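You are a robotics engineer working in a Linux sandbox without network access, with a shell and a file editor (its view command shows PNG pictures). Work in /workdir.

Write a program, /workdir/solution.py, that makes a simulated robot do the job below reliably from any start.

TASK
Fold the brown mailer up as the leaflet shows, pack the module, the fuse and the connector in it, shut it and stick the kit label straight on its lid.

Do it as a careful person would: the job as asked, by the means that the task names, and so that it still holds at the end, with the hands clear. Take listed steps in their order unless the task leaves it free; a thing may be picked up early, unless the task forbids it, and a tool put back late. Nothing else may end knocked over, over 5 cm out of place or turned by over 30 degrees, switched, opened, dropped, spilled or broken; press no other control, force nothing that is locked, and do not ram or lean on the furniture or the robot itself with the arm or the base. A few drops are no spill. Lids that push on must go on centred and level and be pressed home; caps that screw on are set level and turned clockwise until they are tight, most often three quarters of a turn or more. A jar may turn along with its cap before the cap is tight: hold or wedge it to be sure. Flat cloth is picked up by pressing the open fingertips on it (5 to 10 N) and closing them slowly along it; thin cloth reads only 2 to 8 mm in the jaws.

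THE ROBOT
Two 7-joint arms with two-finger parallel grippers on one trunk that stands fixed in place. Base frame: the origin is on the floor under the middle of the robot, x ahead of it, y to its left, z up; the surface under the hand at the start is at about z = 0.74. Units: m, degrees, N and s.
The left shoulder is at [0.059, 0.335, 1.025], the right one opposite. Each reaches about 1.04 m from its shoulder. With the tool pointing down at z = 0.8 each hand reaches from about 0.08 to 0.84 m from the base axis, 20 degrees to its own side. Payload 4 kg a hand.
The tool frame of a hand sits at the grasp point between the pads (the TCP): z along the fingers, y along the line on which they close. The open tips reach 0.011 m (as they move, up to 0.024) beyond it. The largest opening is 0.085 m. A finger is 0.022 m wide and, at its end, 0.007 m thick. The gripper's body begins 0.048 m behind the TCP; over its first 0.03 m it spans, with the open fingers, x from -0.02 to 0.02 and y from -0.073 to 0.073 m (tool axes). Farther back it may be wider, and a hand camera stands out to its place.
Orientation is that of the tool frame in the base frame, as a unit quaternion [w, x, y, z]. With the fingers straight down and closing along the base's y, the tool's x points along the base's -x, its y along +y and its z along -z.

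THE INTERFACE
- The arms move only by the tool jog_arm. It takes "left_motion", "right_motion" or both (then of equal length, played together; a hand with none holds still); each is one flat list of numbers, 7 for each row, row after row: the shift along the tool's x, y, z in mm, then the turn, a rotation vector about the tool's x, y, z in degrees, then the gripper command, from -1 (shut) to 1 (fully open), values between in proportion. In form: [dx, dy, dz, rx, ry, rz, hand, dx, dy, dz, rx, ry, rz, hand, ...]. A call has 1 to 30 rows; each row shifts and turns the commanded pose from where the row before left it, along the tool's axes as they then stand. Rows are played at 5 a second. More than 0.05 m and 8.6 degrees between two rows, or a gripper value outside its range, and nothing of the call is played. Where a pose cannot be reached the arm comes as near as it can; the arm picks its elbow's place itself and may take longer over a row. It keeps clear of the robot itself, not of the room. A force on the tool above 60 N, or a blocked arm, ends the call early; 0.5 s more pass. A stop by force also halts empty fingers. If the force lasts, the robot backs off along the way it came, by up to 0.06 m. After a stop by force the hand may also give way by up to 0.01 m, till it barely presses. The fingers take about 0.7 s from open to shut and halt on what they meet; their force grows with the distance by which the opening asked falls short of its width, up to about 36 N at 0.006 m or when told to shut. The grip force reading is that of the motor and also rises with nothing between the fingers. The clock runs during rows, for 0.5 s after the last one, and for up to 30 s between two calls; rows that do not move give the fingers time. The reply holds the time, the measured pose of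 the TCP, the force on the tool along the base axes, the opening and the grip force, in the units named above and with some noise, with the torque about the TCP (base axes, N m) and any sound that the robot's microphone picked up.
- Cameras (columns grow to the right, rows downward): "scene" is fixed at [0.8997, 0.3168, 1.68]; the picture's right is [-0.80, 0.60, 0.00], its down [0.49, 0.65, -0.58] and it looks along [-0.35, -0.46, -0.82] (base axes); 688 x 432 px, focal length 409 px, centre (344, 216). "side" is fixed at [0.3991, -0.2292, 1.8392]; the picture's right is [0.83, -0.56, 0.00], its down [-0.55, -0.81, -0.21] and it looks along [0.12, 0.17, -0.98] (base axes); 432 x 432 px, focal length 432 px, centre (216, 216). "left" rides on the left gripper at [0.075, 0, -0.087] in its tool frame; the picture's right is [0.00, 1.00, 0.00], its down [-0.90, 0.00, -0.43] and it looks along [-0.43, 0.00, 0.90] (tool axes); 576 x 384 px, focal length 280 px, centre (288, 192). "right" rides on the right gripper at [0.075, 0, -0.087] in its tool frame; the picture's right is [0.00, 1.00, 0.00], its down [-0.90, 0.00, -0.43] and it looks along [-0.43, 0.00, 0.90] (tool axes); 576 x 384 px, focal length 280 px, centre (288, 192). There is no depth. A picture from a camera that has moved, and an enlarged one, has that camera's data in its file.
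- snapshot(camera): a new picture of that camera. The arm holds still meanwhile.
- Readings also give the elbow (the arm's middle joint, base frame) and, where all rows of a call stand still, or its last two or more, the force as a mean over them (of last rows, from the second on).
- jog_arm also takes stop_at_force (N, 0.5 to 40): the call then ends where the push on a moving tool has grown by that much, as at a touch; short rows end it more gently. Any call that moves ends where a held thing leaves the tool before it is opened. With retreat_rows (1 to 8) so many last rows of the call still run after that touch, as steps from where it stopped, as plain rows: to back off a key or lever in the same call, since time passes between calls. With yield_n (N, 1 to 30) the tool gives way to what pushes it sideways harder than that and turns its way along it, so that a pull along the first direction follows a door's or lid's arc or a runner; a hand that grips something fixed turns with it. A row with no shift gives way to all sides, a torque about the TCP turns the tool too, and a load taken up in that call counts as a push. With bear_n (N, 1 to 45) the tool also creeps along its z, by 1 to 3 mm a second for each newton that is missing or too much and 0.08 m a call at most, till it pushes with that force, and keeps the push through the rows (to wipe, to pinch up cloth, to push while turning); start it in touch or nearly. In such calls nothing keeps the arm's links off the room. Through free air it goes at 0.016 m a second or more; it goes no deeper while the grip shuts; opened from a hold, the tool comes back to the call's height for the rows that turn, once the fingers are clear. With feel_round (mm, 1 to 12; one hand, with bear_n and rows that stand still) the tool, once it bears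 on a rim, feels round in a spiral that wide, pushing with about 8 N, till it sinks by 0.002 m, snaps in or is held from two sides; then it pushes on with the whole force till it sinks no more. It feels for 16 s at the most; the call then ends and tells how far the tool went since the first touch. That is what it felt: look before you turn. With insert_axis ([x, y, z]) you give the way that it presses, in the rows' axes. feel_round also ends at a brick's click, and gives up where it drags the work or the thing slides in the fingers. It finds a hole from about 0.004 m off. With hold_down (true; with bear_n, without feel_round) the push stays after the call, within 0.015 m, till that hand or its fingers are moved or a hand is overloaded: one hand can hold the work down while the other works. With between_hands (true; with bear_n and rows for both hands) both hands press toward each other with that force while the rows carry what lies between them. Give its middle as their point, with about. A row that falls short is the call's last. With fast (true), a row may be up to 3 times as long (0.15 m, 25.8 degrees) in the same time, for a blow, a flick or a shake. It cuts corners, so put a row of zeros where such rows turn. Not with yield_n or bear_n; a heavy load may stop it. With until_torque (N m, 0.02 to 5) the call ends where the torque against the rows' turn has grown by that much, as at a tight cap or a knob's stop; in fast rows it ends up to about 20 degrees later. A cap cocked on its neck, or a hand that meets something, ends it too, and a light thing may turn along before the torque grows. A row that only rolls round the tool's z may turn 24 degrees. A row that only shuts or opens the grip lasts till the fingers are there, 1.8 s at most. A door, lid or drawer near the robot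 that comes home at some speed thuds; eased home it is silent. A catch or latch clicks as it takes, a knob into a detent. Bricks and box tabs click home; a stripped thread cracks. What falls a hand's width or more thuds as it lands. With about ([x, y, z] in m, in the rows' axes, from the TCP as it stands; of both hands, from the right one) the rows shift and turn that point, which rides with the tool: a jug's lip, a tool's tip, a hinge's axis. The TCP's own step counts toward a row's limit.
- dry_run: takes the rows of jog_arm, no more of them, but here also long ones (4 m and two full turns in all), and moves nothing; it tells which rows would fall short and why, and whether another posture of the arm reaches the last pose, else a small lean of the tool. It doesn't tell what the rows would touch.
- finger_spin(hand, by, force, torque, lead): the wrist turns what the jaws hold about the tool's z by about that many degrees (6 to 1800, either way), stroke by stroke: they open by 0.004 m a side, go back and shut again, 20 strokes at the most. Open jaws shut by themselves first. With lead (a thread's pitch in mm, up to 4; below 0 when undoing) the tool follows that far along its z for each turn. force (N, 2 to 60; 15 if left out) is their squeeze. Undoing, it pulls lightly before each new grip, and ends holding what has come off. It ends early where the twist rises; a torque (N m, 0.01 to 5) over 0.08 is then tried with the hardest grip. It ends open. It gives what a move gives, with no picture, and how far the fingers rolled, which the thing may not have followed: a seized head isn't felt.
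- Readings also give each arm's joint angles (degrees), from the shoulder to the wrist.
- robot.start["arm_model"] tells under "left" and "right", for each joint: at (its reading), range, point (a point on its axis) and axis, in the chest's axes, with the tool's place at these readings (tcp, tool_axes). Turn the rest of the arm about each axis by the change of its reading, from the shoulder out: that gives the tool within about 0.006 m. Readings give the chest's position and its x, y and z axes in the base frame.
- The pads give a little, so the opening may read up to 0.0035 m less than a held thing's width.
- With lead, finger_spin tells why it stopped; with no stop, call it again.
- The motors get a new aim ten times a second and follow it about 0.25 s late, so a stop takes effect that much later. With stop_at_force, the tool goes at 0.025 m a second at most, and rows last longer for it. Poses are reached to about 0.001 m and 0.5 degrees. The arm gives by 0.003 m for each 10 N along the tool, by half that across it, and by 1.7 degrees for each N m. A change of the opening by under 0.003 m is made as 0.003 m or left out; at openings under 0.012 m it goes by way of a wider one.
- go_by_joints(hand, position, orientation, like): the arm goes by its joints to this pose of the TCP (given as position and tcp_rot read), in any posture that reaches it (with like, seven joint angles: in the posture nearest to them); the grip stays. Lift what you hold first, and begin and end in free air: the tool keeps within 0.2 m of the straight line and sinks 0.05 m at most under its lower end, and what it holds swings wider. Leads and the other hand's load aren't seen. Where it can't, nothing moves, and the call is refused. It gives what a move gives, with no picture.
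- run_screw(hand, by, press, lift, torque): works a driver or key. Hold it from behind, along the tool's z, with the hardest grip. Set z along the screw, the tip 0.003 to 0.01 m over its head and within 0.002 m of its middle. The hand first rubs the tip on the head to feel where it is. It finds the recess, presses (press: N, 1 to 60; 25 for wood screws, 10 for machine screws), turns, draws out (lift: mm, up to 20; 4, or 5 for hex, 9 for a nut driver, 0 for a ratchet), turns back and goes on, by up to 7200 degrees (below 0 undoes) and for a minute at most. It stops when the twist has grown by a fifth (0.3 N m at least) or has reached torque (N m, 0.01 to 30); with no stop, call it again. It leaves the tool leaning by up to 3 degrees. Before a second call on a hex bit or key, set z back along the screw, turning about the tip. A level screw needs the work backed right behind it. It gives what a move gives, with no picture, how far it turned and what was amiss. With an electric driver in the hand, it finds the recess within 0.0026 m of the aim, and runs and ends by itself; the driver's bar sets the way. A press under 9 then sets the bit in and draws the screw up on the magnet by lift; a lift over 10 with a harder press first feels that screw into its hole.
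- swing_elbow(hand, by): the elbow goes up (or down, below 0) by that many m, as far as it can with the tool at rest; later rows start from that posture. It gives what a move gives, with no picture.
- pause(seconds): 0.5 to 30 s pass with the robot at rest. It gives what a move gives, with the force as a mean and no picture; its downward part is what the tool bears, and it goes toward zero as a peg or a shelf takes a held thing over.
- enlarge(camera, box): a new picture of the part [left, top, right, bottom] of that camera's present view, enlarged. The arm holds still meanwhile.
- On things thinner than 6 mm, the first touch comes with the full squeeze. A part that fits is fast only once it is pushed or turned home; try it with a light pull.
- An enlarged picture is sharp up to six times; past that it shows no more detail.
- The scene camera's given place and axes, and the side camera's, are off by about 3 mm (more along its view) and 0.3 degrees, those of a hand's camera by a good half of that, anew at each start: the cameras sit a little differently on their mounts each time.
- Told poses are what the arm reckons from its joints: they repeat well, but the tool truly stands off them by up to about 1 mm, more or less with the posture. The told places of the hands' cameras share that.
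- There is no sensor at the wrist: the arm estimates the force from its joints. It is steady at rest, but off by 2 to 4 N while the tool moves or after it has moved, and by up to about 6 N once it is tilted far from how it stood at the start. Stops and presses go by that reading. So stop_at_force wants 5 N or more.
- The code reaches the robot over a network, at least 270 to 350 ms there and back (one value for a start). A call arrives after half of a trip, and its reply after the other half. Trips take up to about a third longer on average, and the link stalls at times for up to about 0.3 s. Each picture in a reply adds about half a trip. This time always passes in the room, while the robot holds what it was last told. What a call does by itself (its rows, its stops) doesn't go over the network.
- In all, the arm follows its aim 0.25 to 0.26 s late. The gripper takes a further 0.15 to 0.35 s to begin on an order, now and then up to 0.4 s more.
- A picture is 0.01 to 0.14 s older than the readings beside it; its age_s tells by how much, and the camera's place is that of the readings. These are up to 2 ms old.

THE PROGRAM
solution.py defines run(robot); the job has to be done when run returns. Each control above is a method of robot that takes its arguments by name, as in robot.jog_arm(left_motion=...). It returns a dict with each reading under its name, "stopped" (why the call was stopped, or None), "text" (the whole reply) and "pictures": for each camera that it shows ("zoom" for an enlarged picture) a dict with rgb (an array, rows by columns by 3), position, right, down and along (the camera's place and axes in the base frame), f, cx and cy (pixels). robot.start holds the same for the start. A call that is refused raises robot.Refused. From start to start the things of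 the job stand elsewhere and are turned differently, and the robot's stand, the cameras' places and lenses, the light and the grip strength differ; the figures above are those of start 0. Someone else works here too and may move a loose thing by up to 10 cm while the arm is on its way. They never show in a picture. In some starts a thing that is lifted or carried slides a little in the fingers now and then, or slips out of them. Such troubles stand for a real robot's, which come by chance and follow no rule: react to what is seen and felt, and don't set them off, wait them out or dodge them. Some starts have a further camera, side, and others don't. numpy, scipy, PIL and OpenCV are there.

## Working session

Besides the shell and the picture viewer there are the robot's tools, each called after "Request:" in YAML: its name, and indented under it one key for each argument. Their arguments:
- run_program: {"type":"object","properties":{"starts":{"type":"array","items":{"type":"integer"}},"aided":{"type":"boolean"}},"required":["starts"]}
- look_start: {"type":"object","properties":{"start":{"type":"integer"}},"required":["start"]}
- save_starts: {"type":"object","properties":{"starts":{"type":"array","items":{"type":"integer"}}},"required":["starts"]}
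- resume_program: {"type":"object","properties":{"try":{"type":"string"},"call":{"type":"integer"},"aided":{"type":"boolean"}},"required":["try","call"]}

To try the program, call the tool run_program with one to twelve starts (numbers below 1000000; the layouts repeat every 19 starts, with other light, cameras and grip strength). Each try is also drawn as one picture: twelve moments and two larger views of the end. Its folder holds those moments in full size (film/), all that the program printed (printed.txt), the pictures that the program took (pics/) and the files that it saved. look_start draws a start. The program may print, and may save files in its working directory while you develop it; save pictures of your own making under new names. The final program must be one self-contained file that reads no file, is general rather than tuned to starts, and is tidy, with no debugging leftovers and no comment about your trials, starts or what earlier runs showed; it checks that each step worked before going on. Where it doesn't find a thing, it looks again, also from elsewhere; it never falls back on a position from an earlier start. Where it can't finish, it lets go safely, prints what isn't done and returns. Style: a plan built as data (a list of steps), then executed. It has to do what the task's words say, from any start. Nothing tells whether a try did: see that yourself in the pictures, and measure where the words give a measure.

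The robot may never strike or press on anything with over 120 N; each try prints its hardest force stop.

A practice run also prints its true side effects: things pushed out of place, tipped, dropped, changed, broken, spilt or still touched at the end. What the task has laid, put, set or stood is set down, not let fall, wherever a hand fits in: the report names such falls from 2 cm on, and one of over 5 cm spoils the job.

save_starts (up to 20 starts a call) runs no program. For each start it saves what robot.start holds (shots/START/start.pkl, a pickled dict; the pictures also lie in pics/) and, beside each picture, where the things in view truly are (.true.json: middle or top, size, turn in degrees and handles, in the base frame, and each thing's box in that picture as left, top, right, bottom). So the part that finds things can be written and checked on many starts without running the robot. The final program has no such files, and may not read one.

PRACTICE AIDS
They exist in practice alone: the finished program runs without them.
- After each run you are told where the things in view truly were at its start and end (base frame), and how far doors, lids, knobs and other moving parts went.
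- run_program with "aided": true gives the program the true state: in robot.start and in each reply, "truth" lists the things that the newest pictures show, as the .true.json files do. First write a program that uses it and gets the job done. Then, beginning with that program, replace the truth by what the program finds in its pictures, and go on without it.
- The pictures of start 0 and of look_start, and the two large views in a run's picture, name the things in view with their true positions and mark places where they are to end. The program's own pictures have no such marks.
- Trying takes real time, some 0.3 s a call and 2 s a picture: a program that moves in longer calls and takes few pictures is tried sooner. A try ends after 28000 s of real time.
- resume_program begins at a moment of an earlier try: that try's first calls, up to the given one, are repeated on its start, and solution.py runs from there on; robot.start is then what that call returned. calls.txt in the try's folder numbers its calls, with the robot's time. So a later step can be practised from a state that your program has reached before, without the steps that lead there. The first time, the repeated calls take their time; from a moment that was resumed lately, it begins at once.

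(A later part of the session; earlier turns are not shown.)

```bash
cd /workdir && cat src/60_job.py
```

```text
# ---------------------------------------------------------------- the steps

RAISED = {"back": 89, "lid": -3, "front": 89}


class Job:
    """The steps of the job. Each looks before it acts, and raises Trouble if it didn't work."""

    def __init__(self, robot):
        self.arms = Arms(robot)
        self.sight = Sight(self.arms)
        self.room = self.label = None
        self.side = 1  # which way round the blank is laid for its first two folds

    # ---- looking

    def rest(self, *hands):
        self.arms.travel({hand: self.arms.resting(hand) for hand in hands})

    def view(self, hand, target, camera=X, distance=HIGH):
        self.arms.travel({hand: self.arms.viewpoint(hand, target, camera, distance)})
        return self.sight.snap(hand)

    def look(self, hands, expected=None, at=(0, 0, 0)):
        """Look at the mailer with these hands, each from its own side, and fit it anew."""
        middle = self.sight.frame().to_base(at)
        self.arms.travel({hand: self.arms.viewpoint(hand, middle + Y * 170 * OUTWARD[hand])
                          for hand in hands})
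        self.sight.update([self.sight.snap(hand) for hand in hands], expected)

    def survey(self):
        """Find the mailer, the parts and the label, true the cameras and map the table."""
        arms, sight, views = self.arms, self.sight, []
        for x, tilt in ((400, 0), (560, 25)):
            arms.travel({hand: Pose(np.array([x, 240 * OUTWARD[hand], arms.table + 390]),
                                    lean(-X, tilt, X), OPEN) for hand in HANDS})
            views += [sight.snap(hand) for hand in HANDS]
        sight.state = sight.search(sight.state, views)
        for hand in HANDS:
            for camera in (Y, -Y):
                self.rest(OTHER[hand])
                views.append(self.view(hand, sight.frame().to_base(Y * 45), camera, 320))
        sight.update(views)
        sight.state = sight.refine(sight.state, views, {**sight.PLACE, **sight.MOUNTS}, [2, 2, 1])
        if sight.misfit(sight.state, views) > 0.01:
            raise Trouble("the pictures of the mailer don't agree")
        self.label = sight.spot_label(views)
        for x, y in ((620, 300), (350, 380), (500, 150)):
            for hand in HANDS:
                if len(sight.parts) < len(PARTS) or self.label is None:
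                    self.rest(OTHER[hand])
                    views.append(self.view(hand, np.array([x, y * OUTWARD[hand], arms.table])))
                    sight.parts, self.label = sight.find_parts(views), sight.spot_label(views)
        missing = [name for name in PARTS if name not in sight.parts] + ["label"] * (not self.label)
        if missing:
            raise Trouble("not found: " + ", ".join(missing))
        self.room = Room(arms, sight, views, self.label)

    # ---- making room and moving the mailer

    def cage(self, start, turn):
        """For each hand the notch and the camera's side that suit this turn of the blank."""
        middle, end = (Frame(start.origin, start.yaw + turn * k) for k in (0.5, 1))
        corner = max(([145, 68], [145, -68], [-145, 68], [-145, -68]),
                     key=lambda corner: (middle.axes[:2, :2] @ corner)[1])
        return {hand: min(((np.sign(corner) * OUTWARD[hand], camera) for camera in (1, -1)),
                          key=lambda notch: max(abs(self.arms.roll(hand, in_notch(frame, *notch)))
                                                for frame in (start, middle, end)))
                for hand in HANDS}

    def plan_laying(self, side):
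        start = self.sight.frame()
        turn = wrap(90 + 90 * side - start.yaw)
        grips = [(hand, in_notch(OWN, *notch)) for hand, notch in self.cage(start, turn).items()]
        cost, frames, taken = self.room.plan_slide(start, turn, {}, grips, wall_stances(side))
        return cost + abs(turn) / 60 + max(0, abs(turn) - 135), frames, taken

    def plan_turning(self, start):
        side = self.side
        grips = [(side_hand(-side), on_front(Frame([0, 0, 0], 0, side)))]
        return self.room.plan_slide(start, wrap(90 - start.yaw), RAISED, grips, tray_stances())


    def clear_way(self):
        """Put aside the parts that lie where the mailer or the hands will need to be."""
        self.rest(*HANDS)
        plans = {side: self.plan_laying(side) for side in (1, -1)}
        self.side = min(plans, key=lambda side: plans[side][0])
        _, frames, taken = plans[self.side]
        self.put_aside(np.vstack([taken, self.plan_turning(frames[-1])[2]]))

    def put_aside(self, taken):
        """Move the parts that lie among these points, and tell whether there were any."""
        names = [name for name in PARTS if self.room.crowds(taken, self.sight.parts[name].origin)]
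        for name in names:
            hand, part = self.pick(name)
            spot = Frame(self.room.parking(name, taken, hand), part.yaw)
            self.set_down(hand, name, spot.tip(Z * (PARTS[name][2] - 10), lean(X, 0, X)), 40)
            self.sight.parts[name] = spot
        return bool(names)

    def lay_sideways(self):
        """Turn the flat blank between both hands until its lid points to one side."""
        arms = self.arms
        self.look(HANDS)
        _, frames, taken = self.plan_laying(self.side)
        self.put_aside(taken)
        notches = self.cage(frames[0], wrap(frames[-1].yaw - frames[0].yaw))

        def caged(frame, play):
            return {hand: in_notch(frame, *notch, play) for hand, notch in notches.items()}

        arms.travel({hand: arms.above(hand, pose, 230) for hand, pose in caged(frames[0], 6).items()})
        self.glance(*HANDS)
        start = self.sight.frame()
        if norm(start.origin - frames[0].origin) > 8:
            raise Trouble("the blank has been moved")
        arms.move({hand: [pose.shift(Z * 12).slow(2)] for hand, pose in caged(start, 6).items()})
        for hand in HANDS:
            arms.trim(hand)
        arms.move({hand: [pose.slow(3)] for hand, pose in caged(start, 6).items()})
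        arms.move({hand: [caged(start, 1.5)[hand].slow(3)]
                   + [caged(frame, 1.5)[hand] for frame in frames[1:]] for hand in HANDS})
        arms.move({hand: [pose.shift(Z).slow(2), pose.shift(Z * 40)]
                   for hand, pose in caged(frames[-1], 6).items()})
        self.check_moved(frames[-1], HANDS)

    def check_moved(self, goal, hands):
        self.sight.state.update(x=goal.origin[0], y=goal.origin[1], yaw=goal.yaw)
        self.look(hands)
        frame = self.sight.frame()
        if norm(frame.origin - goal.origin) > 15 or abs(wrap(frame.yaw - goal.yaw)) > 8:
            raise Trouble("the mailer didn't follow the hands")

    def turn_to_robot(self):
        """Lead the mailer round by its front wall until the lid is towards the robot."""
        hand = side_hand(-self.side)
        self.look(HANDS)
        _, frames, taken = self.plan_turning(self.sight.frame())
        self.put_aside(taken)
        self.hold_front(hand, self.side, 0)
        if norm(self.sight.frame().origin - frames[0].origin) > 8:
            raise Trouble("the mailer has been moved")
        grip = on_front(Frame(Z * 0.5, 0, self.side))
        self.arms.go(hand, *[carried(grip, frame) for frame in frames])
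        self.let_go(hand)
        self.check_moved(frames[-1], HANDS)

    # ---- holding

    def glance(self, *hands):
        """Fit the mailer anew from where the hands are, in case it has been moved."""
        self.sight.update([self.sight.snap(hand) for hand in hands])

    def hover(self, hand, pose_on):
        """Go over a pose that depends on the mailer's place, and see that place from there."""
        for _ in range(3):
            pose = pose_on()
            self.arms.travel({hand: self.arms.above(hand, pose).grip(OPEN)})
            self.glance(hand)
            if norm(pose_on().at - pose.at) < 15:
                return pose_on()
        raise Trouble("the mailer doesn't stay put")

    def let_go(self, hand):
        self.arms.withdraw(hand, 50, max(30, self.arms.aim[hand].gap))
        self.arms.travel({hand: self.arms.above(hand, self.arms.aim[hand])})

    def bear(self, hand, pose, force):
        """From just over a pose, go down on what is there and keep pushing on it."""
        self.arms.go(hand, pose.shift(Z * 2).slow(2), pose.shift(-Z * 10).slow(4))
        self.arms.press(hand, force)

    def hold_floor(self, hand, stance, force):
        self.rest(OTHER[hand])
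        pose = self.hover(hand, lambda: on_floor(self.sight.frame(self.side), *stance))
        self.arms.approach(hand, pose.shift(Z * 200), pose.shift(Z * 14))
        self.bear(hand, pose, force)

    def hold_front(self, hand, side, down=10):
        """Pinch the front wall far from the given end, set it upright and push it down."""
        arms = self.arms
        self.rest(OTHER[hand])
        pose = self.hover(hand, lambda: on_front(self.sight.frame(side),
                                                 self.sight.state["front"], 34))
        arms.approach(hand, pose.shift(Z * 50))
        shut = on_front(self.sight.frame(side), self.sight.state["front"])
        arms.go(hand, pose.slow(3), pose, shut.slow(6))
        if not 1.2 < arms.gap(hand) < 6:
            raise Trouble("the fingers missed the front wall")
        grip = on_front(self.sight.frame(side))
        arms.go(hand, grip.slow(3), grip.shift(-Z * down).slow(3))
        return grip

    # ---- folding

    def require(self, what, key, low, high):
        if not low <= self.sight.state[key] <= high:
            raise Trouble(f"{what} stands at {self.sight.state[key]:.0f} degrees")

    def overfold(self, hand, pose_at, start, top, back):
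        """Bend a crease well past square and keep it there, since card springs back."""
        self.arms.go(hand, *[pose_at(angle) for angle in through([start, top], 6)])
        self.arms.settle(hand, pose_at(top))
        self.arms.wait(6)
        self.arms.go(hand, *[pose_at(angle) for angle in steps(top, back, 8)])

    def lift_edge(self, hand, fork, angles, pushes):
        """Raise a flat edge by the pad's friction until it stays high enough to get under."""
        arms = self.arms
        beside = fork.beside(6, 0, 7)
        arms.approach(hand, fork.beside(8, 200, 7), fork.beside(8, 10, 7))
        arms.go(hand, beside.shift(-Z * 4).slow(4), beside.shift(-Z * 4))
        fork.frame = fork.frame.shifted(Z * (arms.measured(hand).at - beside.at)[2])
        arms.go(hand, fork.beside(5, -1, 7).slow(2), fork.beside(-pushes[0], -1, 7).slow(4))
        shares = np.linspace(0, 1, 15)
        arms.go(hand, *[fork.rubbing(np.multiply(angles, share), push) for share, push in
                        zip(shares, np.interp(shares, np.linspace(0, 1, len(pushes)), pushes))])
        arms.wait(3)
        arms.go(hand, *[fork.rubbing(np.multiply(angles, share), push)
                        for share, push in ((0.8, 0.7 * pushes[-1]), (0.6, 0), (0.45, -6))],
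                fork.beside(8, 4.5, 38))

    def raise_back(self):
        arms, sight = self.arms, self.sight
        hand, holder = flat_hands(self.side)
        self.hold_floor(holder, (0, -32, -Y, 50, -X), 40)
        self.look([hand], at=(0, 60, 0))
        if sight.state.get("back", 0) < 30:
            fork = Fork(sight.frame(self.side), BACK, 0)
            self.lift_edge(hand, fork, (5, 28, 9), [4, 4])
            keys = [(0, 10, 0, 22, 38), (8, 20, 2, 22, 45), (30, 27, 2, 22, 20), (50, 27, 2, 22, 5),
                    (104, 27, 2, 22, 0)]
            arms.go(hand, fork.under(*keys[0]).slow(3), *fork.sweep(*keys))
            arms.wait(3)
            arms.go(hand, *fork.sweep(keys[-1], (55, 10, 2, 22, 0)))
            self.look([hand], {"back": 58, "lid": 0, "flap": 0}, (0, 120, 0))
            self.require("the back wall", "back", 30, 110)
        frame = sight.frame(self.side)

        def pushing(angle):
            axes = lean(Y, np.interp(angle, [90, 130], [45, 32]), Y)
            return behind(frame, "back", {"back": angle}, 42, 0, axes)

        start, outward = min(50, sight.state["back"] - 5), frame.axes @ Y
        arms.approach(hand, pushing(start).shift(outward * 150 + Z * 150),
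                      pushing(start).shift(outward * 100), pushing(start).shift(outward * 10))
        self.overfold(hand, pushing, start, 154, 80)
        arms.go(hand, pushing(80).shift(outward * 60), pushing(80).shift(outward * 120 + Z * 100))
        arms.withdraw(holder, 50)
        self.look(HANDS, {"back": 89, "lid": -3, "flap": 0})
        self.require("the back wall", "back", 80, 100)

    def raise_front(self):
        arms, sight = self.arms, self.sight
        holder, hand = flat_hands(self.side)
        self.hold_floor(holder, (60, 13, X, 30, -Y), 50)
        self.look([hand], at=(0, -60, 0))
        frame = sight.frame(self.side)
        fork, wall = Fork(frame, FRONT, -28), sight.state.get("front", 0)
        if wall < 15:
            self.lift_edge(hand, Fork(frame, FRONT, 25), [42], [14, 14, 12, 7])
            arms.go(hand, fork.beside(8, 4.5, 38))
        else:
            arms.approach(hand, fork.beside(8, 200, 7), fork.beside(8, 4.5, 38))
        keys = [(15, 12, 38), (45, 12, 20), (90, 12, 5), (110, 12, 15), (137, 12, 35)]
        arms.go(hand, fork.under(*keys[0]).slow(3), *fork.sweep(*keys))
        self.overfold(hand, lambda angle: fork.under(angle, 12, 35), 137, 152, 137)
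        arms.go(hand, *fork.sweep(keys[4], keys[3], (75, 12, 10)))
        arms.withdraw(holder, 50)
        self.look(HANDS, {"front": 89})
        self.require("the front wall", "front", 78, 100)

    def fold_ears(self, side):
        arms, sight, hand = self.arms, self.sight, side_hand(side)
        self.hold_front(OTHER[hand], side)
        self.look([hand], {"front": 90})
        frame = sight.frame(side)
        for name, across, swing in (("back ear", 76.5, -20), ("front ear", -76.5, 0)):
            def pushing(angle, off=0):
                axes = rotation(Z * swing) @ lean(X, 45, -Y)
                return behind(frame, name, {**sight.angles(side), name: angle}, 42, across, axes, off)

            start, outward = pushing(-30, 10), frame.axes @ X
            arms.approach(hand, start.shift(outward * 30 + Z * 200), start.shift(outward * 25 + Z * 10))
            arms.go(hand, start)
            self.overfold(hand, pushing, -30, 155, 80)
            arms.go(hand, pushing(80).shift(outward * 50 + Z * 15))
        self.look([hand], {("back ear", side): 90, ("front ear", side): 90})
        self.let_go(OTHER[hand])
        for name in ("back ear", "front ear"):
            self.require(f"the {name}", (name, side), 65, 125)

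    def raise_side(self, side):
        """Tip the tray to get under a side wall, stand it up and bend its two upper creases."""
        arms, sight, hand = self.arms, self.sight, side_hand(side)
        holder = OTHER[hand]
        grip = self.hold_front(holder, side)
        self.look([hand], {"front": 90})
        fork = Fork(sight.frame(side), SIDE, -6)
        keys = [(5, 3, 3, 22, 45), (25, 7, 7, 27, 40), (45, 4, 4, 30, 30), (75, 4, 4, 33, 15),
                (88, 6, 6, 33, 12), (90, 45, 10, 33, 12), (90, 80, 12, 33, 12), (90, 100, 12, 33, 12)]
        arms.approach(hand, fork.beside(15, 200, 45), fork.beside(15, 70, 45))
        arms.go(holder, grip.slow(2), grip.shift(Z * 32).slow(4))
        arms.go(hand, fork.beside(12, 5, 45), fork.under(*keys[0]).slow(4))
        arms.go(holder, grip.slow(4), grip.shift(-Z * 10).slow(2))
        arms.go(hand, *fork.sweep(*keys))
        arms.wait(4)
        arms.go(hand, *fork.sweep(keys[-1], (85, 55, 5, 33, 12), (45, 45, 0, 30, 15)))
        self.look([hand], {("outer", side): 52, ("strip", side): 52, ("inner", side): 12})
        self.let_go(holder)
        self.require("the side wall", ("outer", side), 35, 95)

    def roll_side(self, side):
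        """Roll a side wall in over the ears until its tabs click into the floor."""
        arms, sight, hand = self.arms, self.sight, side_hand(side)
        self.hold_front(OTHER[hand], side)
        self.look([hand], {"front": 90})
        frame = sight.frame(side)
        now = [sight.state[name, side] for name in SIDE]
        arms.approach(hand, astride(frame, *now, 30, 40, 60, 50).shift(Z * 60),
                      astride(frame, *now, 30, 40, 60, 50), astride(frame, *now, 30, 40, 60, 8))
        arms.go(hand, *[astride(frame, angle, 58, 15, 30, 40, 60) for angle in steps(45, 90, 5)])
        keys = [(90, 58, 15, 30, 40), (90, 90, 20, 32, 30), (90, 95, 45, 44, 12), (90, 92, 62, 48, 3),
                (90, 85, 80, 47, 0)]
        arms.go(hand, *[astride(frame, *key).slow(2) for key in through(keys, 9)])

        def on_wall(height, gap, x=87.4):
            return frame.tip(np.array([x, -6, height]), lean(X, 0, -Y)).grip(gap)

        arms.go(hand, on_wall(13, 6).slow(6), on_wall(6, 6).slow(4))
        for _ in range(4):
            arms.go(hand, on_wall(7, 26).slow(4), *[on_wall(z, 0) for z in (7, 8, 9, 10, 11, 12, 12)])
            if arms.gap(hand) < 11:
                break
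        else:
            raise Trouble("the inner wall doesn't close up to the outer one")
        arms.go(hand, on_wall(0, 0).slow(6), on_wall(8, 0).slow(2), on_wall(8, 30).slow(5),
                on_wall(90, 30))
        arms.go(hand, on_wall(90, 0, 85.5).slow(5), on_wall(66, 0, 85.5), on_wall(48, 0, 85.5).slow(8),
                on_wall(66, 0, 85.5).slow(3))
        self.look([hand], {(name, side): 90 for name in SIDE})
        self.let_go(OTHER[hand])
        self.require("the side wall", ("outer", side), 82, 98)
        for name in SIDE + ("front ear", "back ear"):
            sight.lock((name, side))
```

```bash
cd /workdir && cat src/70_pack.py src/80_plan.py src/95_dev.py
```

```text
    # ---- the parts

    def seek(self, name):
        """Look for a part where it last was, then all over the table."""
        last = self.sight.parts[name].origin
        for x, y in [last[:2], (450, 330), (620, 200), (400, 60), (450, -150)]:
            hand = "left" if y > -120 else "right"
            self.rest(OTHER[hand])
            found = self.sight.find_parts([self.view(hand, np.array([x, y, last[2]]))])
            self.sight.parts.update(found)
            if name in found:
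                return
        raise Trouble(f"the {name} isn't to be seen")

    def pick(self, name):
        """Take a part by its long sides; gives the hand, and the part's frame as it is held."""
        arms, sight = self.arms, self.sight
        _, width, height = PARTS[name]
        for _ in range(4):
            known = sight.parts[name]
            hand = "left" if known.origin[1] > -120 else "right"
            away = heading(known.origin - arms.shoulder[hand])
            part = Frame(known.origin, away + wrap(known.yaw - away, 180))
            self.rest(OTHER[hand])
            hover = arms.viewpoint(hand, part.origin, part.axes @ X, 150)
            arms.approach(hand, hover)
            seen = sight.find_parts([sight.snap(hand)]).get(name)
            if seen is None:
                self.seek(name)
                continue
            sight.parts[name] = seen
            if norm(seen.origin - known.origin) < 25:
                break
        else:
            raise Trouble(f"the {name} doesn't stay put")
        part = Frame(seen.origin, part.yaw + wrap(seen.yaw - part.yaw, 180))
        grasp = part.tip(Z * (height - 11), lean(X, 0, X), width)
        arms.go(hand, grasp.grip(width + 18).shift(Z * 40).slow(4))
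        arms.trim(hand)
        arms.go(hand, grasp.grip(width + 18).slow(4), grasp.grip(0).slow(6),
                grasp.grip(0).shift(Z * 35).slow(3))
        self.check_held(hand, name)
        return hand, part

    def check_held(self, hand, name):
        if not min(PARTS[name][1:]) - 8 < self.arms.gap(hand) < PARTS[name][1] + 6:
            raise Trouble(f"the {name} isn't in the fingers")

    def set_down(self, hand, name, pose, height, via=None):
        """Carry a part to a pose, no higher than need be, and let it go there."""
        arms = self.arms
        width = arms.gap(hand)
        pose = pose.shift(pose.axes[:, 2] * (tip_reach(0) - tip_reach(width)))
        over = pose.shift(Z * height)
        mailer = KDTree(self.sight.frame().to_base(skin(self.sight.state)))
        first = over if via is None else over.shift(via)
        points = np.vstack([hull(step) - Z * 12 for step in arms.route(hand, first)])
        if mailer.query(points)[0].min() < 25 or self.room.clearance(points).min() < 10:
            arms.travel({hand: arms.above(hand, first)})
        else:
            arms.travel({hand: first})
        arms.go(hand, first, over)
        arms.trim(hand)
        self.check_held(hand, name)
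        arms.go(hand, pose.shift(Z * 14), pose.slow(4))
        self.check_held(hand, name)
        arms.go(hand, pose.grip(width + 9).slow(5), over.grip(width + 9))

    def pack(self, name, x):
        """Set a part crosswise on the floor, the hand leaning clear of the walls and the lid."""
        length, width, height = PARTS[name]
        self.look(["left"], at=(0, -60, 0))
        hand, _ = self.pick(name)
        frame, tilt = self.sight.frame(), 14 * np.sign(x)
        axes = rotation(X * 5) @ lean(-X, tilt, -Y)
        z = CARD + 1 + height - 11 + width / 2 * abs(sin(tilt)) + length / 2 * sin(5)
        via = frame.axes @ [190 * OUTWARD[hand] - x, -40, 0]
        self.set_down(hand, name, frame.tip(np.array([x, 2, z]), axes), 75, via)
        self.arms.go(hand, self.arms.aim[hand].shift(frame.axes @ [0, -25, 60]))
        if name not in self.packed(hand):
            raise Trouble(f"the {name} isn't in the tray")

    def packed(self, hand):
        view = self.view(hand, self.sight.frame().to_base(-Y * 60))
        self.sight.update([view])
        frame = self.sight.frame()
        return [name for name, part in self.sight.find_parts([view]).items()
                if (abs(frame.from_base(part.origin)[:2]) < [70, 30]).all()]

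    # ---- the lid

    def fold_wing(self, side):
        arms, sight, hand = self.arms, self.sight, side_hand(side)
        holder = OTHER[hand]
        self.rest(hand)
        grip = self.pinch_flap(holder, -side, -10)
        arms.go(holder, grip.shift(-Z * 8).slow(3))
        frame, angles = sight.frame(side), sight.angles(side)

        def pushing(angle, off=0):
            return behind(frame, "wing", {**angles, "wing": angle}, 39, 180.5, lean(X, 55, -Y), off)

        start, outward = pushing(0, 12), frame.axes @ X
        arms.approach(hand, start.shift(outward * 70 + Z * 100), start.shift(outward * 50 + Z * 10))
        arms.go(hand, start)
        self.overfold(hand, pushing, 0, 152, 80)
        arms.go(hand, pushing(80).shift(outward * 70 + Z * 10))
        self.let_go(holder)
        self.look(HANDS, {("wing", side): 92})
        self.require("the lid's wing", ("wing", side), 75, 120)

    def pinch_flap(self, hand, side, out):
        arms, sight = self.arms, self.sight
        self.look([hand])
        frame, angles = sight.frame(side), sight.angles()
        wide, shut = on_flap(frame, angles, out, 25, 40), on_flap(frame, angles, out, 25)
        arms.travel({hand: arms.above(hand, wide, HIGH + 20)})
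        arms.go(hand, wide.shift(wide.axes[:, 2] * (out - 75)).slow(2))
        arms.trim(hand)
        arms.go(hand, wide, wide, shut.slow(6))
        if not 1.2 < arms.gap(hand) < 7:
            raise Trouble("the fingers missed the flap")
        return shut

    def hold_rim(self, side):
        """Bear on the top of a side wall, out of the lid's way."""
        hand = side_hand(side)
        self.look([hand])
        frame = self.sight.frame(side)
        pose = frame.tip(np.array([93.5, 0, 62]), lean(X, 30, X), OPEN)
        self.arms.approach(hand, pose.shift(frame.axes @ [60, 0, 170]),
                           pose.shift(frame.axes @ [8, 0, 22]))
        self.bear(hand, pose, 25)

    def fold_flap(self):
        arms, sight = self.arms, self.sight
        self.rest("left")
        self.hold_rim(-1)
        self.pinch_flap("left", 1, 12)
        frame, now = sight.frame(), sight.angles()

        def bending(lid, flap, gap=0):
            return on_flap(frame, {"back": 89, "lid": lid, "flap": flap}, 12, 25, gap)

        keys = [(now["lid"] + now["back"] - 89, now["flap"]), (-6, 20), (-12, 45), (-15, 72)]
        arms.go("left", *[bending(*key) for key in through(keys, 5)])
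        arms.wait(5)
        loose = bending(-5, 44, 24)
        arms.go("left", *[bending(*key) for key in steps((-15, 72), (-5, 44), 5)], loose.slow(5),
                loose.shift(-60 * loose.axes[:, 2]))
        self.look(["left"], {"flap": 39})
        self.let_go("right")
        self.require("the flap", "flap", 25, 75)

    def shut_lid(self):
        """Draw the lid over by its flap, lead the flap in behind the front wall, press it home."""
        arms, sight = self.arms, self.sight
        self.rest("left")
        self.hold_rim(-1)
        self.look(["left"])
        frame, now = sight.frame(), sight.angles()
        hooks = [(now["lid"] + now["back"] - 90, now["flap"], 47, 0), (12, 52, 46, 0), (24, 66, 44, 0),
                 (30, 82, 42, 0), (36, 98, 40, 0), (44, 112, 38, 10)]
        spans = [(44, 112, 38, 45), (56, 114, 33, 36), (64, 114, 29, 33), (72, 109, 26, 33)]
        pushes = [(72, 28, 36), (73, 20, 56), (80, 10, 66), (90, 3, 66)]
        arms.approach("left", hooking(frame, *hooks[0]).shift(Z * 50), hooking(frame, *hooks[0], 8))
        arms.go("left", *[hooking(frame, *key) for key in through(hooks, 4)],
                *[spanning(frame, *key) for key in through(spans, 2.5)[1:]],
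                *[on_lid(frame, *key) for key in through(pushes, 2.5)[1:]])
        home = on_lid(frame, *pushes[-1])
        arms.go("left", home.shift(-Z * 5).slow(4))
        arms.wait(6)
        arms.go("left", home.shift(Z * 10).slow(4))
        self.let_go("right")
        self.look(HANDS, {"back": 90, "lid": 90, "flap": 92})
        self.require("the lid", "lid", 84, 97)

    # ---- the label

    def label_grasp(self):
        """The hand, and the swing and tilt with which it best gets at a free corner."""
        arms, options = self.arms, []
        mailer = KDTree(self.sight.frame().to_base(skin(self.sight.state)))
        for hand in HANDS:
            frame = Frame(self.label.origin, self.label.yaw, 1 if hand == "right" else -1)
            for swing in (0, -15, -30, -45):
                for tilt in (75, 70, 65):
                    poses = [at_corner(frame, swing, tilt, 24, back) for back in (0, 50)]
                    points = np.vstack([hull(pose)[8:] for pose in poses])
                    spare = [min(arms.slack(hand, pose.at, pose.axes) for pose in poses),
                             self.room.clearance(points[points[:, 2] > arms.table + 80]).min() / 3,
                             mailer.query(points)[0].min() / 3 - 10]
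                    options.append((min(*spare, 8) + swing / 15 + tilt / 4, hand, swing, tilt))
        return max(options)[1:]

    def take_label(self):
        arms, sight = self.arms, self.sight
        hand = "right" if self.label.origin[1] < 0 else "left"
        self.rest(OTHER[hand])
        for distance in (HIGH - FEEDER, 150):
            view = self.view(hand, self.label.to_base(Y * 25), X, distance)
            guess = sight.spot_label([view])
            if guess is None:
                raise Trouble("the label isn't on its feeder")
            self.label, strength = sight.fit_label(view, guess)
        if strength < 0.35:
            raise Trouble("the label's edges aren't clear")
        self.rest(hand)
        hand, swing, tilt = self.grasp = self.label_grasp()
        frame = Frame(self.label.origin, self.label.yaw, 1 if hand == "right" else -1)
        arms.approach(hand, at_corner(frame, swing, 35, 24, 80).shift(Z * 120),
                      at_corner(frame, swing, 55, 24, 80).shift(Z * 30),
                      at_corner(frame, swing, tilt, 24, 50))
        shut = at_corner(frame, swing, tilt)
        arms.go(hand, at_corner(frame, swing, tilt, 24).slow(4), shut.slow(6))
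        arms.go(hand, *[shut.shift(frame.axes @ [0, -back, up]).slow(4)
                        for back, up in ((2, 5), (5, 15), (10, 60))])

    def stick_label(self):
        arms, sight = self.arms, self.sight
        hand, swing, _ = self.grasp
        pin = OTHER[hand]
        self.look([pin])
        mailer = sight.frame()
        frame = Frame(mailer.to_base([0, 1.6, 59]), mailer.yaw + 180, 1 if hand == "right" else -1)

        def laying(back, height, gap=0):
            return at_corner(frame, swing, 65, gap, back, -Z).shift(Z * height)

        def dab(x, y):
            return frame.touch(np.array([x, y, 0]), -Z, lean(-X, 20, -X))

        over = laying(-7, 110)
        arms.travel({hand: over._replace(axes=over.axes)})
        arms.go(hand, laying(-7, 90))
        arms.trim(hand)
        arms.approach(pin, dab(-22, 0).shift(Z * 110))
        arms.go(hand, laying(-8, 40).slow(4), laying(-4, 25).slow(3), laying(-1, 11).slow(3))
        arms.go(pin, dab(-22, 0).shift(Z * 15), dab(-22, 0).shift(-Z * 6).slow(4))
        arms.go(hand, laying(-1, 11, 14).slow(5), laying(13, 11, 14).slow(4), laying(38, 11, 14).slow(4),
                laying(80, 60, 14))
        self.rest(hand)
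        for x in (-36, -12, 12, 36):
            arms.go(pin, *[dab(x, y).shift(Z * z).slow(2) for y in (22, 0, -22) for z in (8, -5, -5, 8)])
        self.rest(pin)
        self.look(HANDS)


# ---------------------------------------------------------------- the plan

PLAN = [
    ("find the mailer, the parts and the label", Job.survey),
    ("make room to work", Job.clear_way),
    ("lay the blank sideways", Job.lay_sideways),
    ("raise the back wall", Job.raise_back),
    ("raise the front wall", Job.raise_front),
    ("turn the lid towards the robot", Job.turn_to_robot),
    ("fold in the first two ears", Job.fold_ears, 1),
    ("fold in the other two ears", Job.fold_ears, -1),
    ("raise the first side wall", Job.raise_side, -1),
    ("raise the other side wall", Job.raise_side, 1),
    ("roll in the first side wall", Job.roll_side, 1),
    ("roll in the other side wall", Job.roll_side, -1),
    ("pack the module", Job.pack, "module", 0),
    ("pack the fuse", Job.pack, "fuse", -53),
    ("pack the connector", Job.pack, "connector", 53),
    ("fold the lid's first wing", Job.fold_wing, 1),
    ("fold the lid's other wing", Job.fold_wing, -1),
    ("fold the flap", Job.fold_flap),
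    ("shut the lid", Job.shut_lid),
    ("take the label", Job.take_label),
    ("stick the label on the lid", Job.stick_label),
]


import pickle, time, traceback, os, glob
class Spy:
    def __init__(s,r):
        s.r=r; s.Refused=r.Refused; s.n=0; s.T={}; s.f=open('log.txt','w'); s.start=r.start; s.t=0; s.note(r.start); s.fresh={}
    def note(s,r):
        s.fresh={t['name']:t for t in r.get('truth',[]) or []}; s.T.update(s.fresh); s.t=r.get('time_s',s.t)
    def log(s,*a): print(*a,file=s.f,flush=True)
    def __getattr__(s,k):
        def f(**kw):
            r=getattr(s.r,k)(**kw); s.n+=1
            if k in('snapshot','enlarge'): s.note(r)
            else:
                s.t=r.get('time_s',s.t)
                if r.get('stopped'): s.log(f'  #{s.n} STOP',r['stopped'][:110])
                if r.get('heard'): s.log(f'  #{s.n} heard',r['heard'])
                for key in r:
                    if 'out of reach' in key: s.log(f'  #{s.n}',key,r[key])
            return r
        return f
def short(k): return k[0].upper() if k in('back','lid','front') else 'T' if k=='flap' else ''.join(w[0] for w in k[0].split())+'+-'[k[1]<0]
def truth_of(T,k):
    n={'back':'back wall','front':'front wall','lid':'lid','flap':'tuck flap'}.get(k) or ('right ' if k[1]>0 else 'left ')+{'outer':'outer wall','strip':'wall top','inner':'inner wall','wing':'lid wing'}.get(k[0],k[0])
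    return T.get('brown mailer '+n,{}).get('now')
def run(robot):
    spy=Spy(robot); first=0
    if 'arm_model' not in robot.start or robot.start.get('time_s',0)>1 or RESUME:
        st=pickle.load(open('/workdir/shots/0/start.pkl','rb')); spy.start={**st,**robot.pause(seconds=0.5)}
    job=Job(spy); arms=job.arms
    if RESUME:
        d=pickle.load(open('/workdir/runs/'+RESUME,'rb')); first=d['i']; spy.n=d['n']+1
        job.sight.state,job.sight.loose=d['state'],d['loose']; job.sight.parts={k:Frame(*v) for k,v in d['parts'].items()}
        job.label=Frame(*d['label']); job.side=d['side']; arms.aim={h:Pose(*p) for h,p in d['aim'].items()}; job.__dict__.update(d['more'])
        job.room=Room.__new__(Room); job.room.__dict__.update(arms=arms,sight=job.sight,points=level_grid(740),edge=d['edge'],distance=d['distance'].astype(float))
    def save(i):
        if job.room is None: return
        S=job.sight; pickle.dump(dict(i=i,n=spy.n,state=S.state,loose=S.loose,parts={k:(v.origin,v.yaw) for k,v in S.parts.items()},label=(job.label.origin,job.label.yaw),side=job.side,aim={h:tuple(p) for h,p in arms.aim.items()},edge=job.room.edge,distance=job.room.distance.astype(np.int16),more={k:v for k,v in job.__dict__.items() if k not in('arms','sight','room','label','side')}),open(f'state{i}.pkl','wb'))
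    upd=Sight.update; pend={}
    snap0=Sight.snap
    def snap(self,h):
        v=snap0(self,h); pend.update(spy.fresh); return v
    def update(self,views,expected=None):
        before=dict(self.state); loose=set(self.loose); t=time.time()
        try: upd(self,views,expected)
        finally:
            s=self.state; m=pend.get('brown mailer'); f=lambda v:'?' if v is None else f'{v:.0f}'
            pickle.dump((before,loose,expected,s,dict(pend)),open(f'fit{spy.n}.pkl','wb'))
            e='' if not m else f"err {s['x']-1000*m['centre'][0]:.1f} {s['y']-1000*m['centre'][1]:.1f} {wrap(s['yaw']-m['yaw']):.1f}"+(f" TILT {m['tilt']}" if m['tilt'] else '')
            spy.log(f"  #{spy.n} {''.join(v.hand[0] for v in views)} ({s['x']:.0f},{s['y']:.0f},{s['yaw']:.0f}) {e} mis {1000*self.misfit(s,views):.0f}",*[f"{short(k)}{f(s.get(k))}/{f(truth_of(pend,k))}" for k in sorted(self.loose,key=str)]); pend.clear()
    Sight.update=update; Sight.snap=snap
    def lg(tag,h): spy.log(f'  #{spy.n} {tag} {h} lag',np.round(arms.lag(h),1).tolist(),'F',np.round(arms.read(h,'force')).tolist(),'gap',round(arms.gap(h),1))
    job.lg=lg; job.log=spy.log
    for i,(text,action,*args) in enumerate(PLAN):
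        if i<first or i>LAST: continue
        job.__dict__.pop('lg'); job.__dict__.pop('log'); save(i); job.lg=lg; job.log=spy.log
        spy.log(f'== {i} {text} #{spy.n} t={spy.t:.0f}')
        for attempt in range(TRIES):
            try: action(job,*args); break
            except Trouble as e:
                spy.log(f'  #{spy.n} TROUBLE',e,[f.name for f in traceback.extract_tb(e.__traceback__)][1:]); print(i,'trouble:',e)
                if attempt==TRIES-1: return
                job.recover()
        if i==0: spy.log('  parts',{k:v.origin[:2].round().tolist() for k,v in job.sight.parts.items()},'edge',job.room.edge)
    job.__dict__.pop('lg'); job.__dict__.pop('log'); save(LAST+1); spy.log(f'== end #{spy.n} t={spy.t:.0f}')
```

```bash
cd /workdir && cat src/30_sight.py src/40_room.py
```

```text
# ---------------------------------------------------------------- sight

PARTS = {"module": (76, 42, 18), "fuse": (78, 22, 20), "connector": (68, 28, 22)}
LABEL = np.array([90, 70])
FEEDER = 75  # the height at which the label lies on it
CELL = 5     # the grain of maps of the table
CORNER = np.array([50, -800])


def level_grid(height):
    x, y = np.meshgrid(np.arange(200) * CELL, np.arange(320) * CELL, indexing="ij")
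    return np.dstack([x + CORNER[0], y + CORNER[1], np.full(x.shape, height)])


def disc(size):
    return cv2.getStructuringElement(cv2.MORPH_ELLIPSE, (size, size))


def opened(mask, size):
    return cv2.morphologyEx(mask.astype(np.uint8), cv2.MORPH_OPEN, disc(size))


class View:
    """A picture of a hand's camera, sorted into blue table, brown card and other things."""

    def __init__(self, hand, picture):
        self.hand = hand
        self.at = 1000 * np.array(picture["position"])
        self.axes = np.c_[picture["right"], picture["down"], picture["along"]]
        self.f, self.centre = picture["f"], np.array([picture["cx"], picture["cy"]]) - 0.5
        rgb = cv2.GaussianBlur(np.float32(picture["rgb"]), (0, 0), 0.8) + 4
        red, blue = np.log(rgb[..., 0] / rgb[..., 1]), np.log(rgb[..., 2] / rgb[..., 1])
        top = (rgb[..., 1] > 40) & (red < -0.12) & (blue - red > 0.25)
        if top.mean() < 0.01:
            raise Trouble("the table isn't in view")
        red, blue = red - np.median(red[top]), blue - np.median(blue[top])
        self.warmth, self.light = red - blue, rgb[..., 1] / np.median(rgb[..., 1][top])
        self.table = (self.light > 0.3) & (abs(red) < 0.13) & (abs(blue) < 0.11)
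        self.card = (self.light > 0.3) & (self.warmth > 0.58) & (self.warmth < 1.15)
        self.other = opened(~self.table & ~self.card, 5)
        self.known = np.float32(cv2.dilate(self.other, disc(5)) == 0)
        self.brown = np.clip((self.warmth - 0.2) / 0.42, 0, 1) * self.known

    def mounted(self, state):
        """The camera's place and axes, corrected for how it truly sits on the hand."""
        offset = np.array([state[self.hand, axis] for axis in range(6)], float)
        return self.at + self.axes @ offset[:3], self.axes @ rotation(offset[3:] / 6)

    def project(self, points, state):
        at, axes = self.mounted(state)
        seen = (points - at) @ axes
        return self.centre + self.f * seen[..., :2] / np.maximum(seen[..., 2:], 20)

    def ground(self, pixels, height, state):
        """Where the rays through these pixels meet a level plane."""
        at, axes = self.mounted(state)
        rays = np.c_[(pixels - self.centre) / self.f, np.ones(len(pixels))] @ axes.T
        return at + rays * (height - at[2]) / np.minimum(rays[:, 2:], -0.05)

    def sample(self, image, points, state, outside=0):
        pixels = np.float32(self.project(points, state))
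        return cv2.remap(np.float32(image), pixels, None, cv2.INTER_LINEAR, borderValue=outside)

    def mismatch(self, solids, state, shrink):
        """Per pixel of the shrunk picture, the solids' outline less the card that is seen."""
        size = np.array(self.known.shape[::-1]) // shrink
        canvas = np.zeros(2 * size[::-1], np.uint8)
        for solid in solids:
            corners = (self.project(solid, state) + 0.5) * 2 / shrink - 0.5
            cv2.fillConvexPoly(canvas, cv2.convexHull(np.int32(16 * corners)), 255, shift=4)
        drawn, known, brown = (cv2.resize(image, size, interpolation=cv2.INTER_AREA)
                               for image in (canvas, self.known, self.brown))
        return drawn * known / 255 - brown, drawn


class Sight:
    """Keeps the mailer's place and crease angles, and the cameras' offsets, true to pictures."""

    PLACE = {"x": 50, "y": 50, "yaw": 30}
    MOUNTS = {(hand, axis): spread for hand in HANDS
              for axis, spread in enumerate([2, 2, 3, 1.2, 1.2, 1.2])}

    def __init__(self, arms):
        self.arms = arms
        self.state = {"x": 0, "y": 0, "yaw": 0}
        self.state.update({key: 0 for key in self.MOUNTS})
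        self.loose = set()  # the creases that have been bent and aren't locked
        self.parts = {}

    def frame(self, side=1, state=None):
        state = state or self.state
        return Frame([state["x"], state["y"], self.arms.table], state["yaw"], side)

    def angles(self, side=1):
        return {name: self.state.get(crease(name, side), 0) for name in PANELS}

    def lock(self, key):
        self.state[key] = 90
        self.loose.discard(key)

    def snap(self, hand):
        return View(hand, self.arms.robot.snapshot(camera=hand)["pictures"][hand])

    def compare(self, state, views, shrink):
        frame = self.frame(state=state)
        solids = [frame.to_base(piece) for piece in pieces(state)]
        return [view.mismatch(solids, state, shrink) for view in views]

    def residuals(self, state, views, shrink):
        return np.concatenate([cv2.GaussianBlur(wrong, (0, 0), 1.2).ravel()
                               for wrong, _ in self.compare(state, views, shrink)])

    def cost(self, state, views):
        return float(np.sum(self.residuals(state, views, 4) ** 2))

    def refine(self, state, views, spread, shrinks):
        """Gauss-Newton from coarse to fine; spread tells how far each value may be off."""
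        keys, prior = list(spread), np.array([state.get(key, 0) for key in spread], float)
        values, weight = prior.copy(), 4 / np.array(list(spread.values()))

        def at(values):
            return {**state, **dict(zip(keys, values))}

        for shrink in shrinks:
            nudges = np.diag([shrink * (0.4 if key == "yaw" else 1) for key in keys])
            errors = self.residuals(at(values), views, shrink)
            slopes = np.array([(self.residuals(at(values + nudge), views, shrink)
                                - self.residuals(at(values - nudge), views, shrink))
                               / (2 * nudge.sum()) for nudge in nudges])
            pull = (weight / shrink) ** 2
            values -= np.linalg.solve(slopes @ slopes.T + np.diag(pull),
                                      slopes @ errors + pull * (values - prior))
        return at(values)

    def search(self, state, views):
        """Try the mailer at every turn on the biggest patch of card."""
        patches = []
        for view in views:
            count, labels, stats, _ = cv2.connectedComponentsWithStats(opened(view.card, 7))
            rim = cv2.dilate(np.uint8(view.table), disc(9)) > 0
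            if count > 1:
                best = 1 + np.argmax(np.bincount(labels[rim], minlength=count)[1:])
                pixels = np.argwhere(labels == best)[::20, ::-1]
                patches.append(view.ground(pixels, self.arms.table + 10, state))
        if not patches:
            raise Trouble("the mailer isn't in view")
        middle, own = np.median(np.vstack(patches), axis=0), np.vstack(pieces(state)).mean(0)
        tries = []
        for yaw in range(0, 360, 30):
            x, y, _ = middle - rotation(Z * yaw) @ own
            start = {**state, "x": x, "y": y, "yaw": yaw}
            tries.append(self.refine(start, views, self.PLACE, [16] * 4 + [8] * 4))
        return min(tries, key=lambda tried: self.cost(tried, views))

    def misfit(self, state, views):
        """The share of the mailer's outline in the pictures that is off by over some pixels."""
        wrong = outline = 0
        for difference, drawn in self.compare(state, views, 2):
            near = cv2.dilate(drawn, disc(15)) > 0
            wrong += opened((abs(difference) > 0.6) & near, 3).sum()
            outline += (drawn > 0).sum()
        return wrong / outline if outline > 500 else 1

    def update(self, views, expected=None):
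        """Fit the mailer to new pictures, given the angles that its creases should now have."""
        expected = expected or {}
        self.loose |= set(expected)
        spread = {**self.PLACE, **{key: 20 if key in expected else 4 for key in self.loose}}

        def fit(start):
            return self.refine(start, views, spread, [8, 8, 4, 4, 4, 2, 2, 1, 1])

        fits = [fit({**self.state, **expected})]
        if self.misfit(fits[0], views) > 0.004:
            for start in (self.state, {**self.state, **expected}):
                for key in list(expected) * 2:
                    start = min(({**start, key: angle} for angle in range(0, 121, 10)),
                                key=lambda state: self.cost(state, views))
                fits.append(fit(start))
        if min(self.misfit(state, views) for state in fits) > 0.02:
            fits.append(fit(self.search({**self.state, **expected}, views)))
        best = min(fits, key=lambda state: self.cost(state, views))
        if self.misfit(best, views) > 0.06:
            raise Trouble("the mailer doesn't look as it should")
        self.state = best
        self.parts.update(self.find_parts(views))

    def ground(self, view):
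        """The pixels that show the table or the mailer."""
        (_, mailer), = self.compare(self.state, [view], 1)
        return view.table | (view.card & (mailer > 0))

    def islands(self, view, mask, ground):
        """The patches of a mask that lie whole in the picture, with ground all round them."""
        _, labels, stats, _ = cv2.connectedComponentsWithStats(opened(mask, 4))
        for index in np.flatnonzero((stats[:, 4] > 120) & (stats[:, 4] < 20000)):
            patch = np.uint8(ndimage.binary_fill_holes(labels == index))
            ring = cv2.dilate(patch, disc(15)) > cv2.dilate(patch, disc(9))
            if ground[ring].mean() > 0.6 and patch.sum() == patch[2:-2, 2:-2].sum():
                points = view.ground(np.argwhere(patch)[:, ::-1], self.arms.table + 12, self.state)
                outline = cv2.convexHull(np.float32(points[:, :2]))
                middle, size, turn = cv2.minAreaRect(outline)
                frame = Frame([*middle, self.arms.table], turn + 90 * (size[1] > size[0]))
                if patch.sum() > 0.8 * cv2.contourArea(cv2.convexHull(cv2.findNonZero(patch))):
                    yield frame, max(size), min(size), view.light[patch > 0]

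    def find_parts(self, views):
        """The parts in these pictures by name, each as a frame with its x along the part."""
        found = []
        for view in views:
            ground, seen = self.ground(view), []
            for frame, length, width, _ in self.islands(view, view.warmth > 1.15, ground):
                if 45 < length < 85 and 18 < width < 45:
                    seen.append(("connector", frame))
            grey = ~view.table & ((view.warmth < 0.6) | (view.light < 0.3) | (view.light > 1.5))
            for frame, length, width, light in self.islands(view, grey, ground):
                dark = np.mean(light < 0.6 * np.percentile(light, 90)) if light.max() > 0.9 else 1
                if 62 < length < 98 and 35 < width < 62 and dark > 0.35:
                    seen.append(("module", frame))
                elif 55 < length < 95 and 16 < width < 38 and dark < 0.3:
                    seen.append(("fuse", frame))
            found += [(norm(frame.origin - view.at), name, frame) for name, frame in seen]
        return {name: frame for _, name, frame in sorted(found, key=lambda one: -one[0])}

    def spot_label(self, views):
        """Roughly where the white label lies on its dark feeder, which is towards its y."""
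        points = level_grid(self.arms.table + FEEDER)
        layers = [view.sample(np.where(view.light < 0.3, np.nan, view.light.clip(0.6, 1.4)),
                              points, self.state, np.nan) for view in views]
        mosaic = np.float32(np.ma.median(np.ma.masked_invalid(layers), axis=0).filled(1))
        patch = np.dstack(np.meshgrid(*[np.arange(-125, 126, CELL)] * 2, indexing="ij"))
        best = 0.55, None
        for yaw in range(0, 360, 6):
            x, y = np.moveaxis(patch @ rotation(Z * yaw)[:2, :2], -1, 0)
            label = (abs(x) < LABEL[0] / 2) & (abs(y) < LABEL[1] / 2)
            feeder = (abs(x) < 58) & (abs(y - 53) < 53)
            template = np.float32(np.where(label, 1, -0.7 * feeder))
            score = cv2.matchTemplate(mosaic, template, cv2.TM_CCOEFF_NORMED)
            if score.max() > best[0]:
                i, j = np.add(np.unravel_index(score.argmax(), score.shape), len(patch) // 2)
                best = score.max(), Frame(points[i, j], yaw)
        return best[1]

    def fit_label(self, view, guess):
        """Lay the label's rim on the bright edges in a picture; tell how strong these are."""
        corners = np.array([(1, 1), (-1, 1), (-1, -1), (1, -1), (1, 1)]) * LABEL / 2
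        rim = np.array([np.c_[np.linspace(a, b, 44)[2:-2], np.zeros(40)]
                        for a, b in zip(corners, corners[1:])])
        outward = np.array([Y, -X, -Y, X])[:, None]

        def placed(change):
            return Frame(guess.origin + [*change[:2], 0], guess.yaw + change[2])

        def edges(change, band):
            inner, outer = (view.sample(view.light, placed(change).to_base(rim + k * outward),
                                        self.state, 1) for k in (-band, band))
            return -np.mean(np.clip(inner - outer, -0.3, 0.7))

        change = np.zeros(3)
        for band in (5, 2.5, 1.2):
            simplex = change + band * np.r_[[np.zeros(3)], np.eye(3)]
            change = minimize(edges, change, (band,), "Nelder-Mead",
                              options={"initial_simplex": simplex, "xatol": 0.05}).x
        return placed(change), -edges(change, 2)


# ---------------------------------------------------------------- room on the table

LEVEL = 20   # the step between the heights at which the room is mapped
STAND = 165  # the robot's stand is as high as the table, up to this x


def hull(pose):
    """Points on the outside of a hand at this pose."""
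    tip, half = tip_reach(pose.gap), pose.gap / 2
    slices = [(-11, 11, half + 8, tip), (-13, 13, half + 31, tip - 49),
              (-20, 20, 61 + half / 3, -70), (-53, 100, 22, -88), (-46, 78, 47, -145),
              (-50, 50, 50, -230), (-55, 55, 55, -310)]
    points = [(x, y, z) for low, high, wide, z in slices
              for x in (low, high) for y in (-wide, wide)]
    return pose.at + np.array(points) @ pose.axes.T


def skin(creases):
    """Points all over the mailer's edges, in its own frame."""
    edges = [np.linspace(piece[::2], np.roll(piece[::2], 1, 0), 3) for piece in pieces(creases)]
    points = np.vstack([edge.reshape(-1, 3) for edge in edges])
    return points[np.unique(np.round(points / 15), axis=0, return_index=True)[1]]


class Room:
    """A map of what stands on the table, apart from the mailer and the parts."""

    def __init__(self, arms, sight, views, label):
        self.arms, self.sight = arms, sight
        self.points = points = level_grid(arms.table)
        blue = sum(view.sample(opened(view.table, 5), points, sight.state) for view in views) > 0.5
        free = sum(view.sample(sight.ground(view), points, sight.state) for view in views) > 0.5
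        self.edge = np.median([points[row.argmax(), 0, 0] for row in blue.T if row.sum() > 40])
        free |= points[..., 0] < self.edge + 15
        for part in sight.parts.values():
            free |= (abs(part.from_base(points)[..., :2]) < [60, 45]).all(-1)
        x, y, _ = np.moveaxis(label.from_base(points), -1, 0)
        feeder = (abs(x) < 62) & (y > -37) & (y < 110)
        free |= ndimage.binary_dilation(feeder, iterations=6)
        # A thing is taken to be the taller, the farther in from the bare table it lies.
        height = np.minimum(2.8 * CELL * ndimage.distance_transform_edt(opened(~free, 3)), 280)
        height[feeder] = FEEDER + 4
        height[points[..., 0] < STAND] = 1
        self.distance = np.array([CELL * (ndimage.distance_transform_edt(height <= z)
                                          - ndimage.distance_transform_edt(height > z))
                                  for z in range(0, 280, LEVEL)] + [np.full(height.shape, 999)])

    def clearance(self, points):
        """The level distance from each point to the nearest thing that is as high."""
        cells = np.round((points[..., :2] - CORNER) / CELL).astype(int)
        level = ((points[..., 2] - self.arms.table) // LEVEL).astype(int)
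        index = np.ravel_multi_index((level, cells[..., 0], cells[..., 1]), self.distance.shape,
                                     mode="clip")
        return self.distance.take(index)

    def crowds(self, points, place, reach=58):
        """Whether any low one of the points comes within reach of a part at this place."""
        near = norm(points[..., :2] - place[..., :2]) < reach
        return (near & (points[..., 2] < self.arms.table + 32)).any(-1)

    def hindrance(self, centres, yaw, shape, stances):
        """How bad each place is for the mailer at this turn, with hands in these stances."""
        turn = rotation(Z * yaw)
        points = centres[..., None, :] + shape @ turn.T
        cost = (np.maximum(0, 35 - self.clearance(points).min(-1)) / 5) ** 2
        floor = centres[..., 0] - 91 * abs(cos(yaw)) - 57 * abs(sin(yaw))
        cost += (np.maximum(0, self.edge + 45 - floor) / 15) ** 2
        lying = (shape @ turn.T)[shape[:, 2] < 10, 0].min()
        cost += np.maximum(0, self.edge - centres[..., 0] - lying) / 40
        for hand, pose in stances:
            slack = self.arms.slack(hand, centres + turn @ pose.at, turn @ pose.axes)
            cost += (np.maximum(0, 14 - slack) / 4) ** 2
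        low = points[..., shape[:, 2] < 32, :]
        cost += 0.5 * sum(self.crowds(low, part.origin) for part in self.sight.parts.values())
        return cost + (centres[..., 1] / 120) ** 2

    def plan_slide(self, start, turn, creases, grips, stances):
        """The cheapest way to slide the mailer through a turn to a place fit for the stances.

        Gives its cost, the mailer's frames on the way, and all the points that it takes up.
        """
        offsets = np.meshgrid(np.arange(-240, 241, 10), np.arange(-300, 301, 10), [0], indexing="ij")
        centres = start.origin + np.concatenate(offsets, -1)
        moving, working = (np.vstack([skin(creases)] + [hull(pose) for _, pose in poses])
                           for poses in (grips, stances))
        yaws = through([start.yaw, start.yaw + turn], 3)
        costs = [0.1 * self.hindrance(centres, yaw, moving, grips) for yaw in yaws]
        stages = [0] * 12 + list(range(len(yaws))) + [len(yaws) - 1] * 20
        moves = [(i, j) for i in (0, -1, 1) for j in (0, -1, 1)]
        total, choices = np.where(norm(centres - start.origin) < 1, 0, np.inf), []
        for stage in stages:
            options = np.array([ndimage.shift(np.minimum(total, 1e9), move, order=0, cval=1e9)
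                                + 0.04 * np.hypot(*move) for move in moves])
            choices.append(options.argmin(0))
            total = options.min(0) + costs[stage] * (1 if 0 < stage < len(yaws) - 1 else 0.2)
        total += self.hindrance(centres, yaws[-1], working, stances)
        cell, way = np.unravel_index(total.argmin(), total.shape), []
        for stage, choice in zip(stages[::-1], choices[::-1]):
            way.insert(0, [*centres[cell], yaws[stage]])
            cell = tuple(np.subtract(cell, moves[choice[cell]]))
        way = np.array([[*start.origin, start.yaw]] + way)
        way = way[np.r_[True, norm(np.diff(way, axis=0)) > 0]]
        way = ndimage.uniform_filter1d(np.pad(way, ((1, 1), (0, 0)), "edge"), 3, 0, mode="nearest")
        frames = [Frame(place[:3], place[3]) for place in way]
        taken = [frame.to_base(moving) for frame in frames] + [frames[-1].to_base(working)]
        return total.min(), frames, np.vstack(taken)

    def parking(self, name, taken, hand):
        """The nearest bare place for a part that is out of the way and within reach."""
        places, parts = self.points[::2, ::2].reshape(-1, 3), self.sight.parts
        low = taken[taken[:, 2] < self.arms.table + 32]
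        away, _ = KDTree(low[:, :2]).query(places[:, :2])
        for other in set(parts) - {name}:
            away = np.minimum(away, norm(places - parts[other].origin) - 25)
        space = np.minimum.reduce([away - 75, self.clearance(places + Z) - 55,
                                   self.clearance(places + Z * 120) - 120,
                                   places[:, 0] - self.edge - 55])
        slack = self.arms.slack(hand, places + Z * HIGH, lean(X, 0, X))
        cost = (norm(places - parts[name].origin) + 30 * np.maximum(0, -space)
                + 50 * np.maximum(0, 10 - slack))
        if space[cost.argmin()] < -15:
            raise Trouble(f"there is no room to put the {name} aside")
        return places[cost.argmin()]
```

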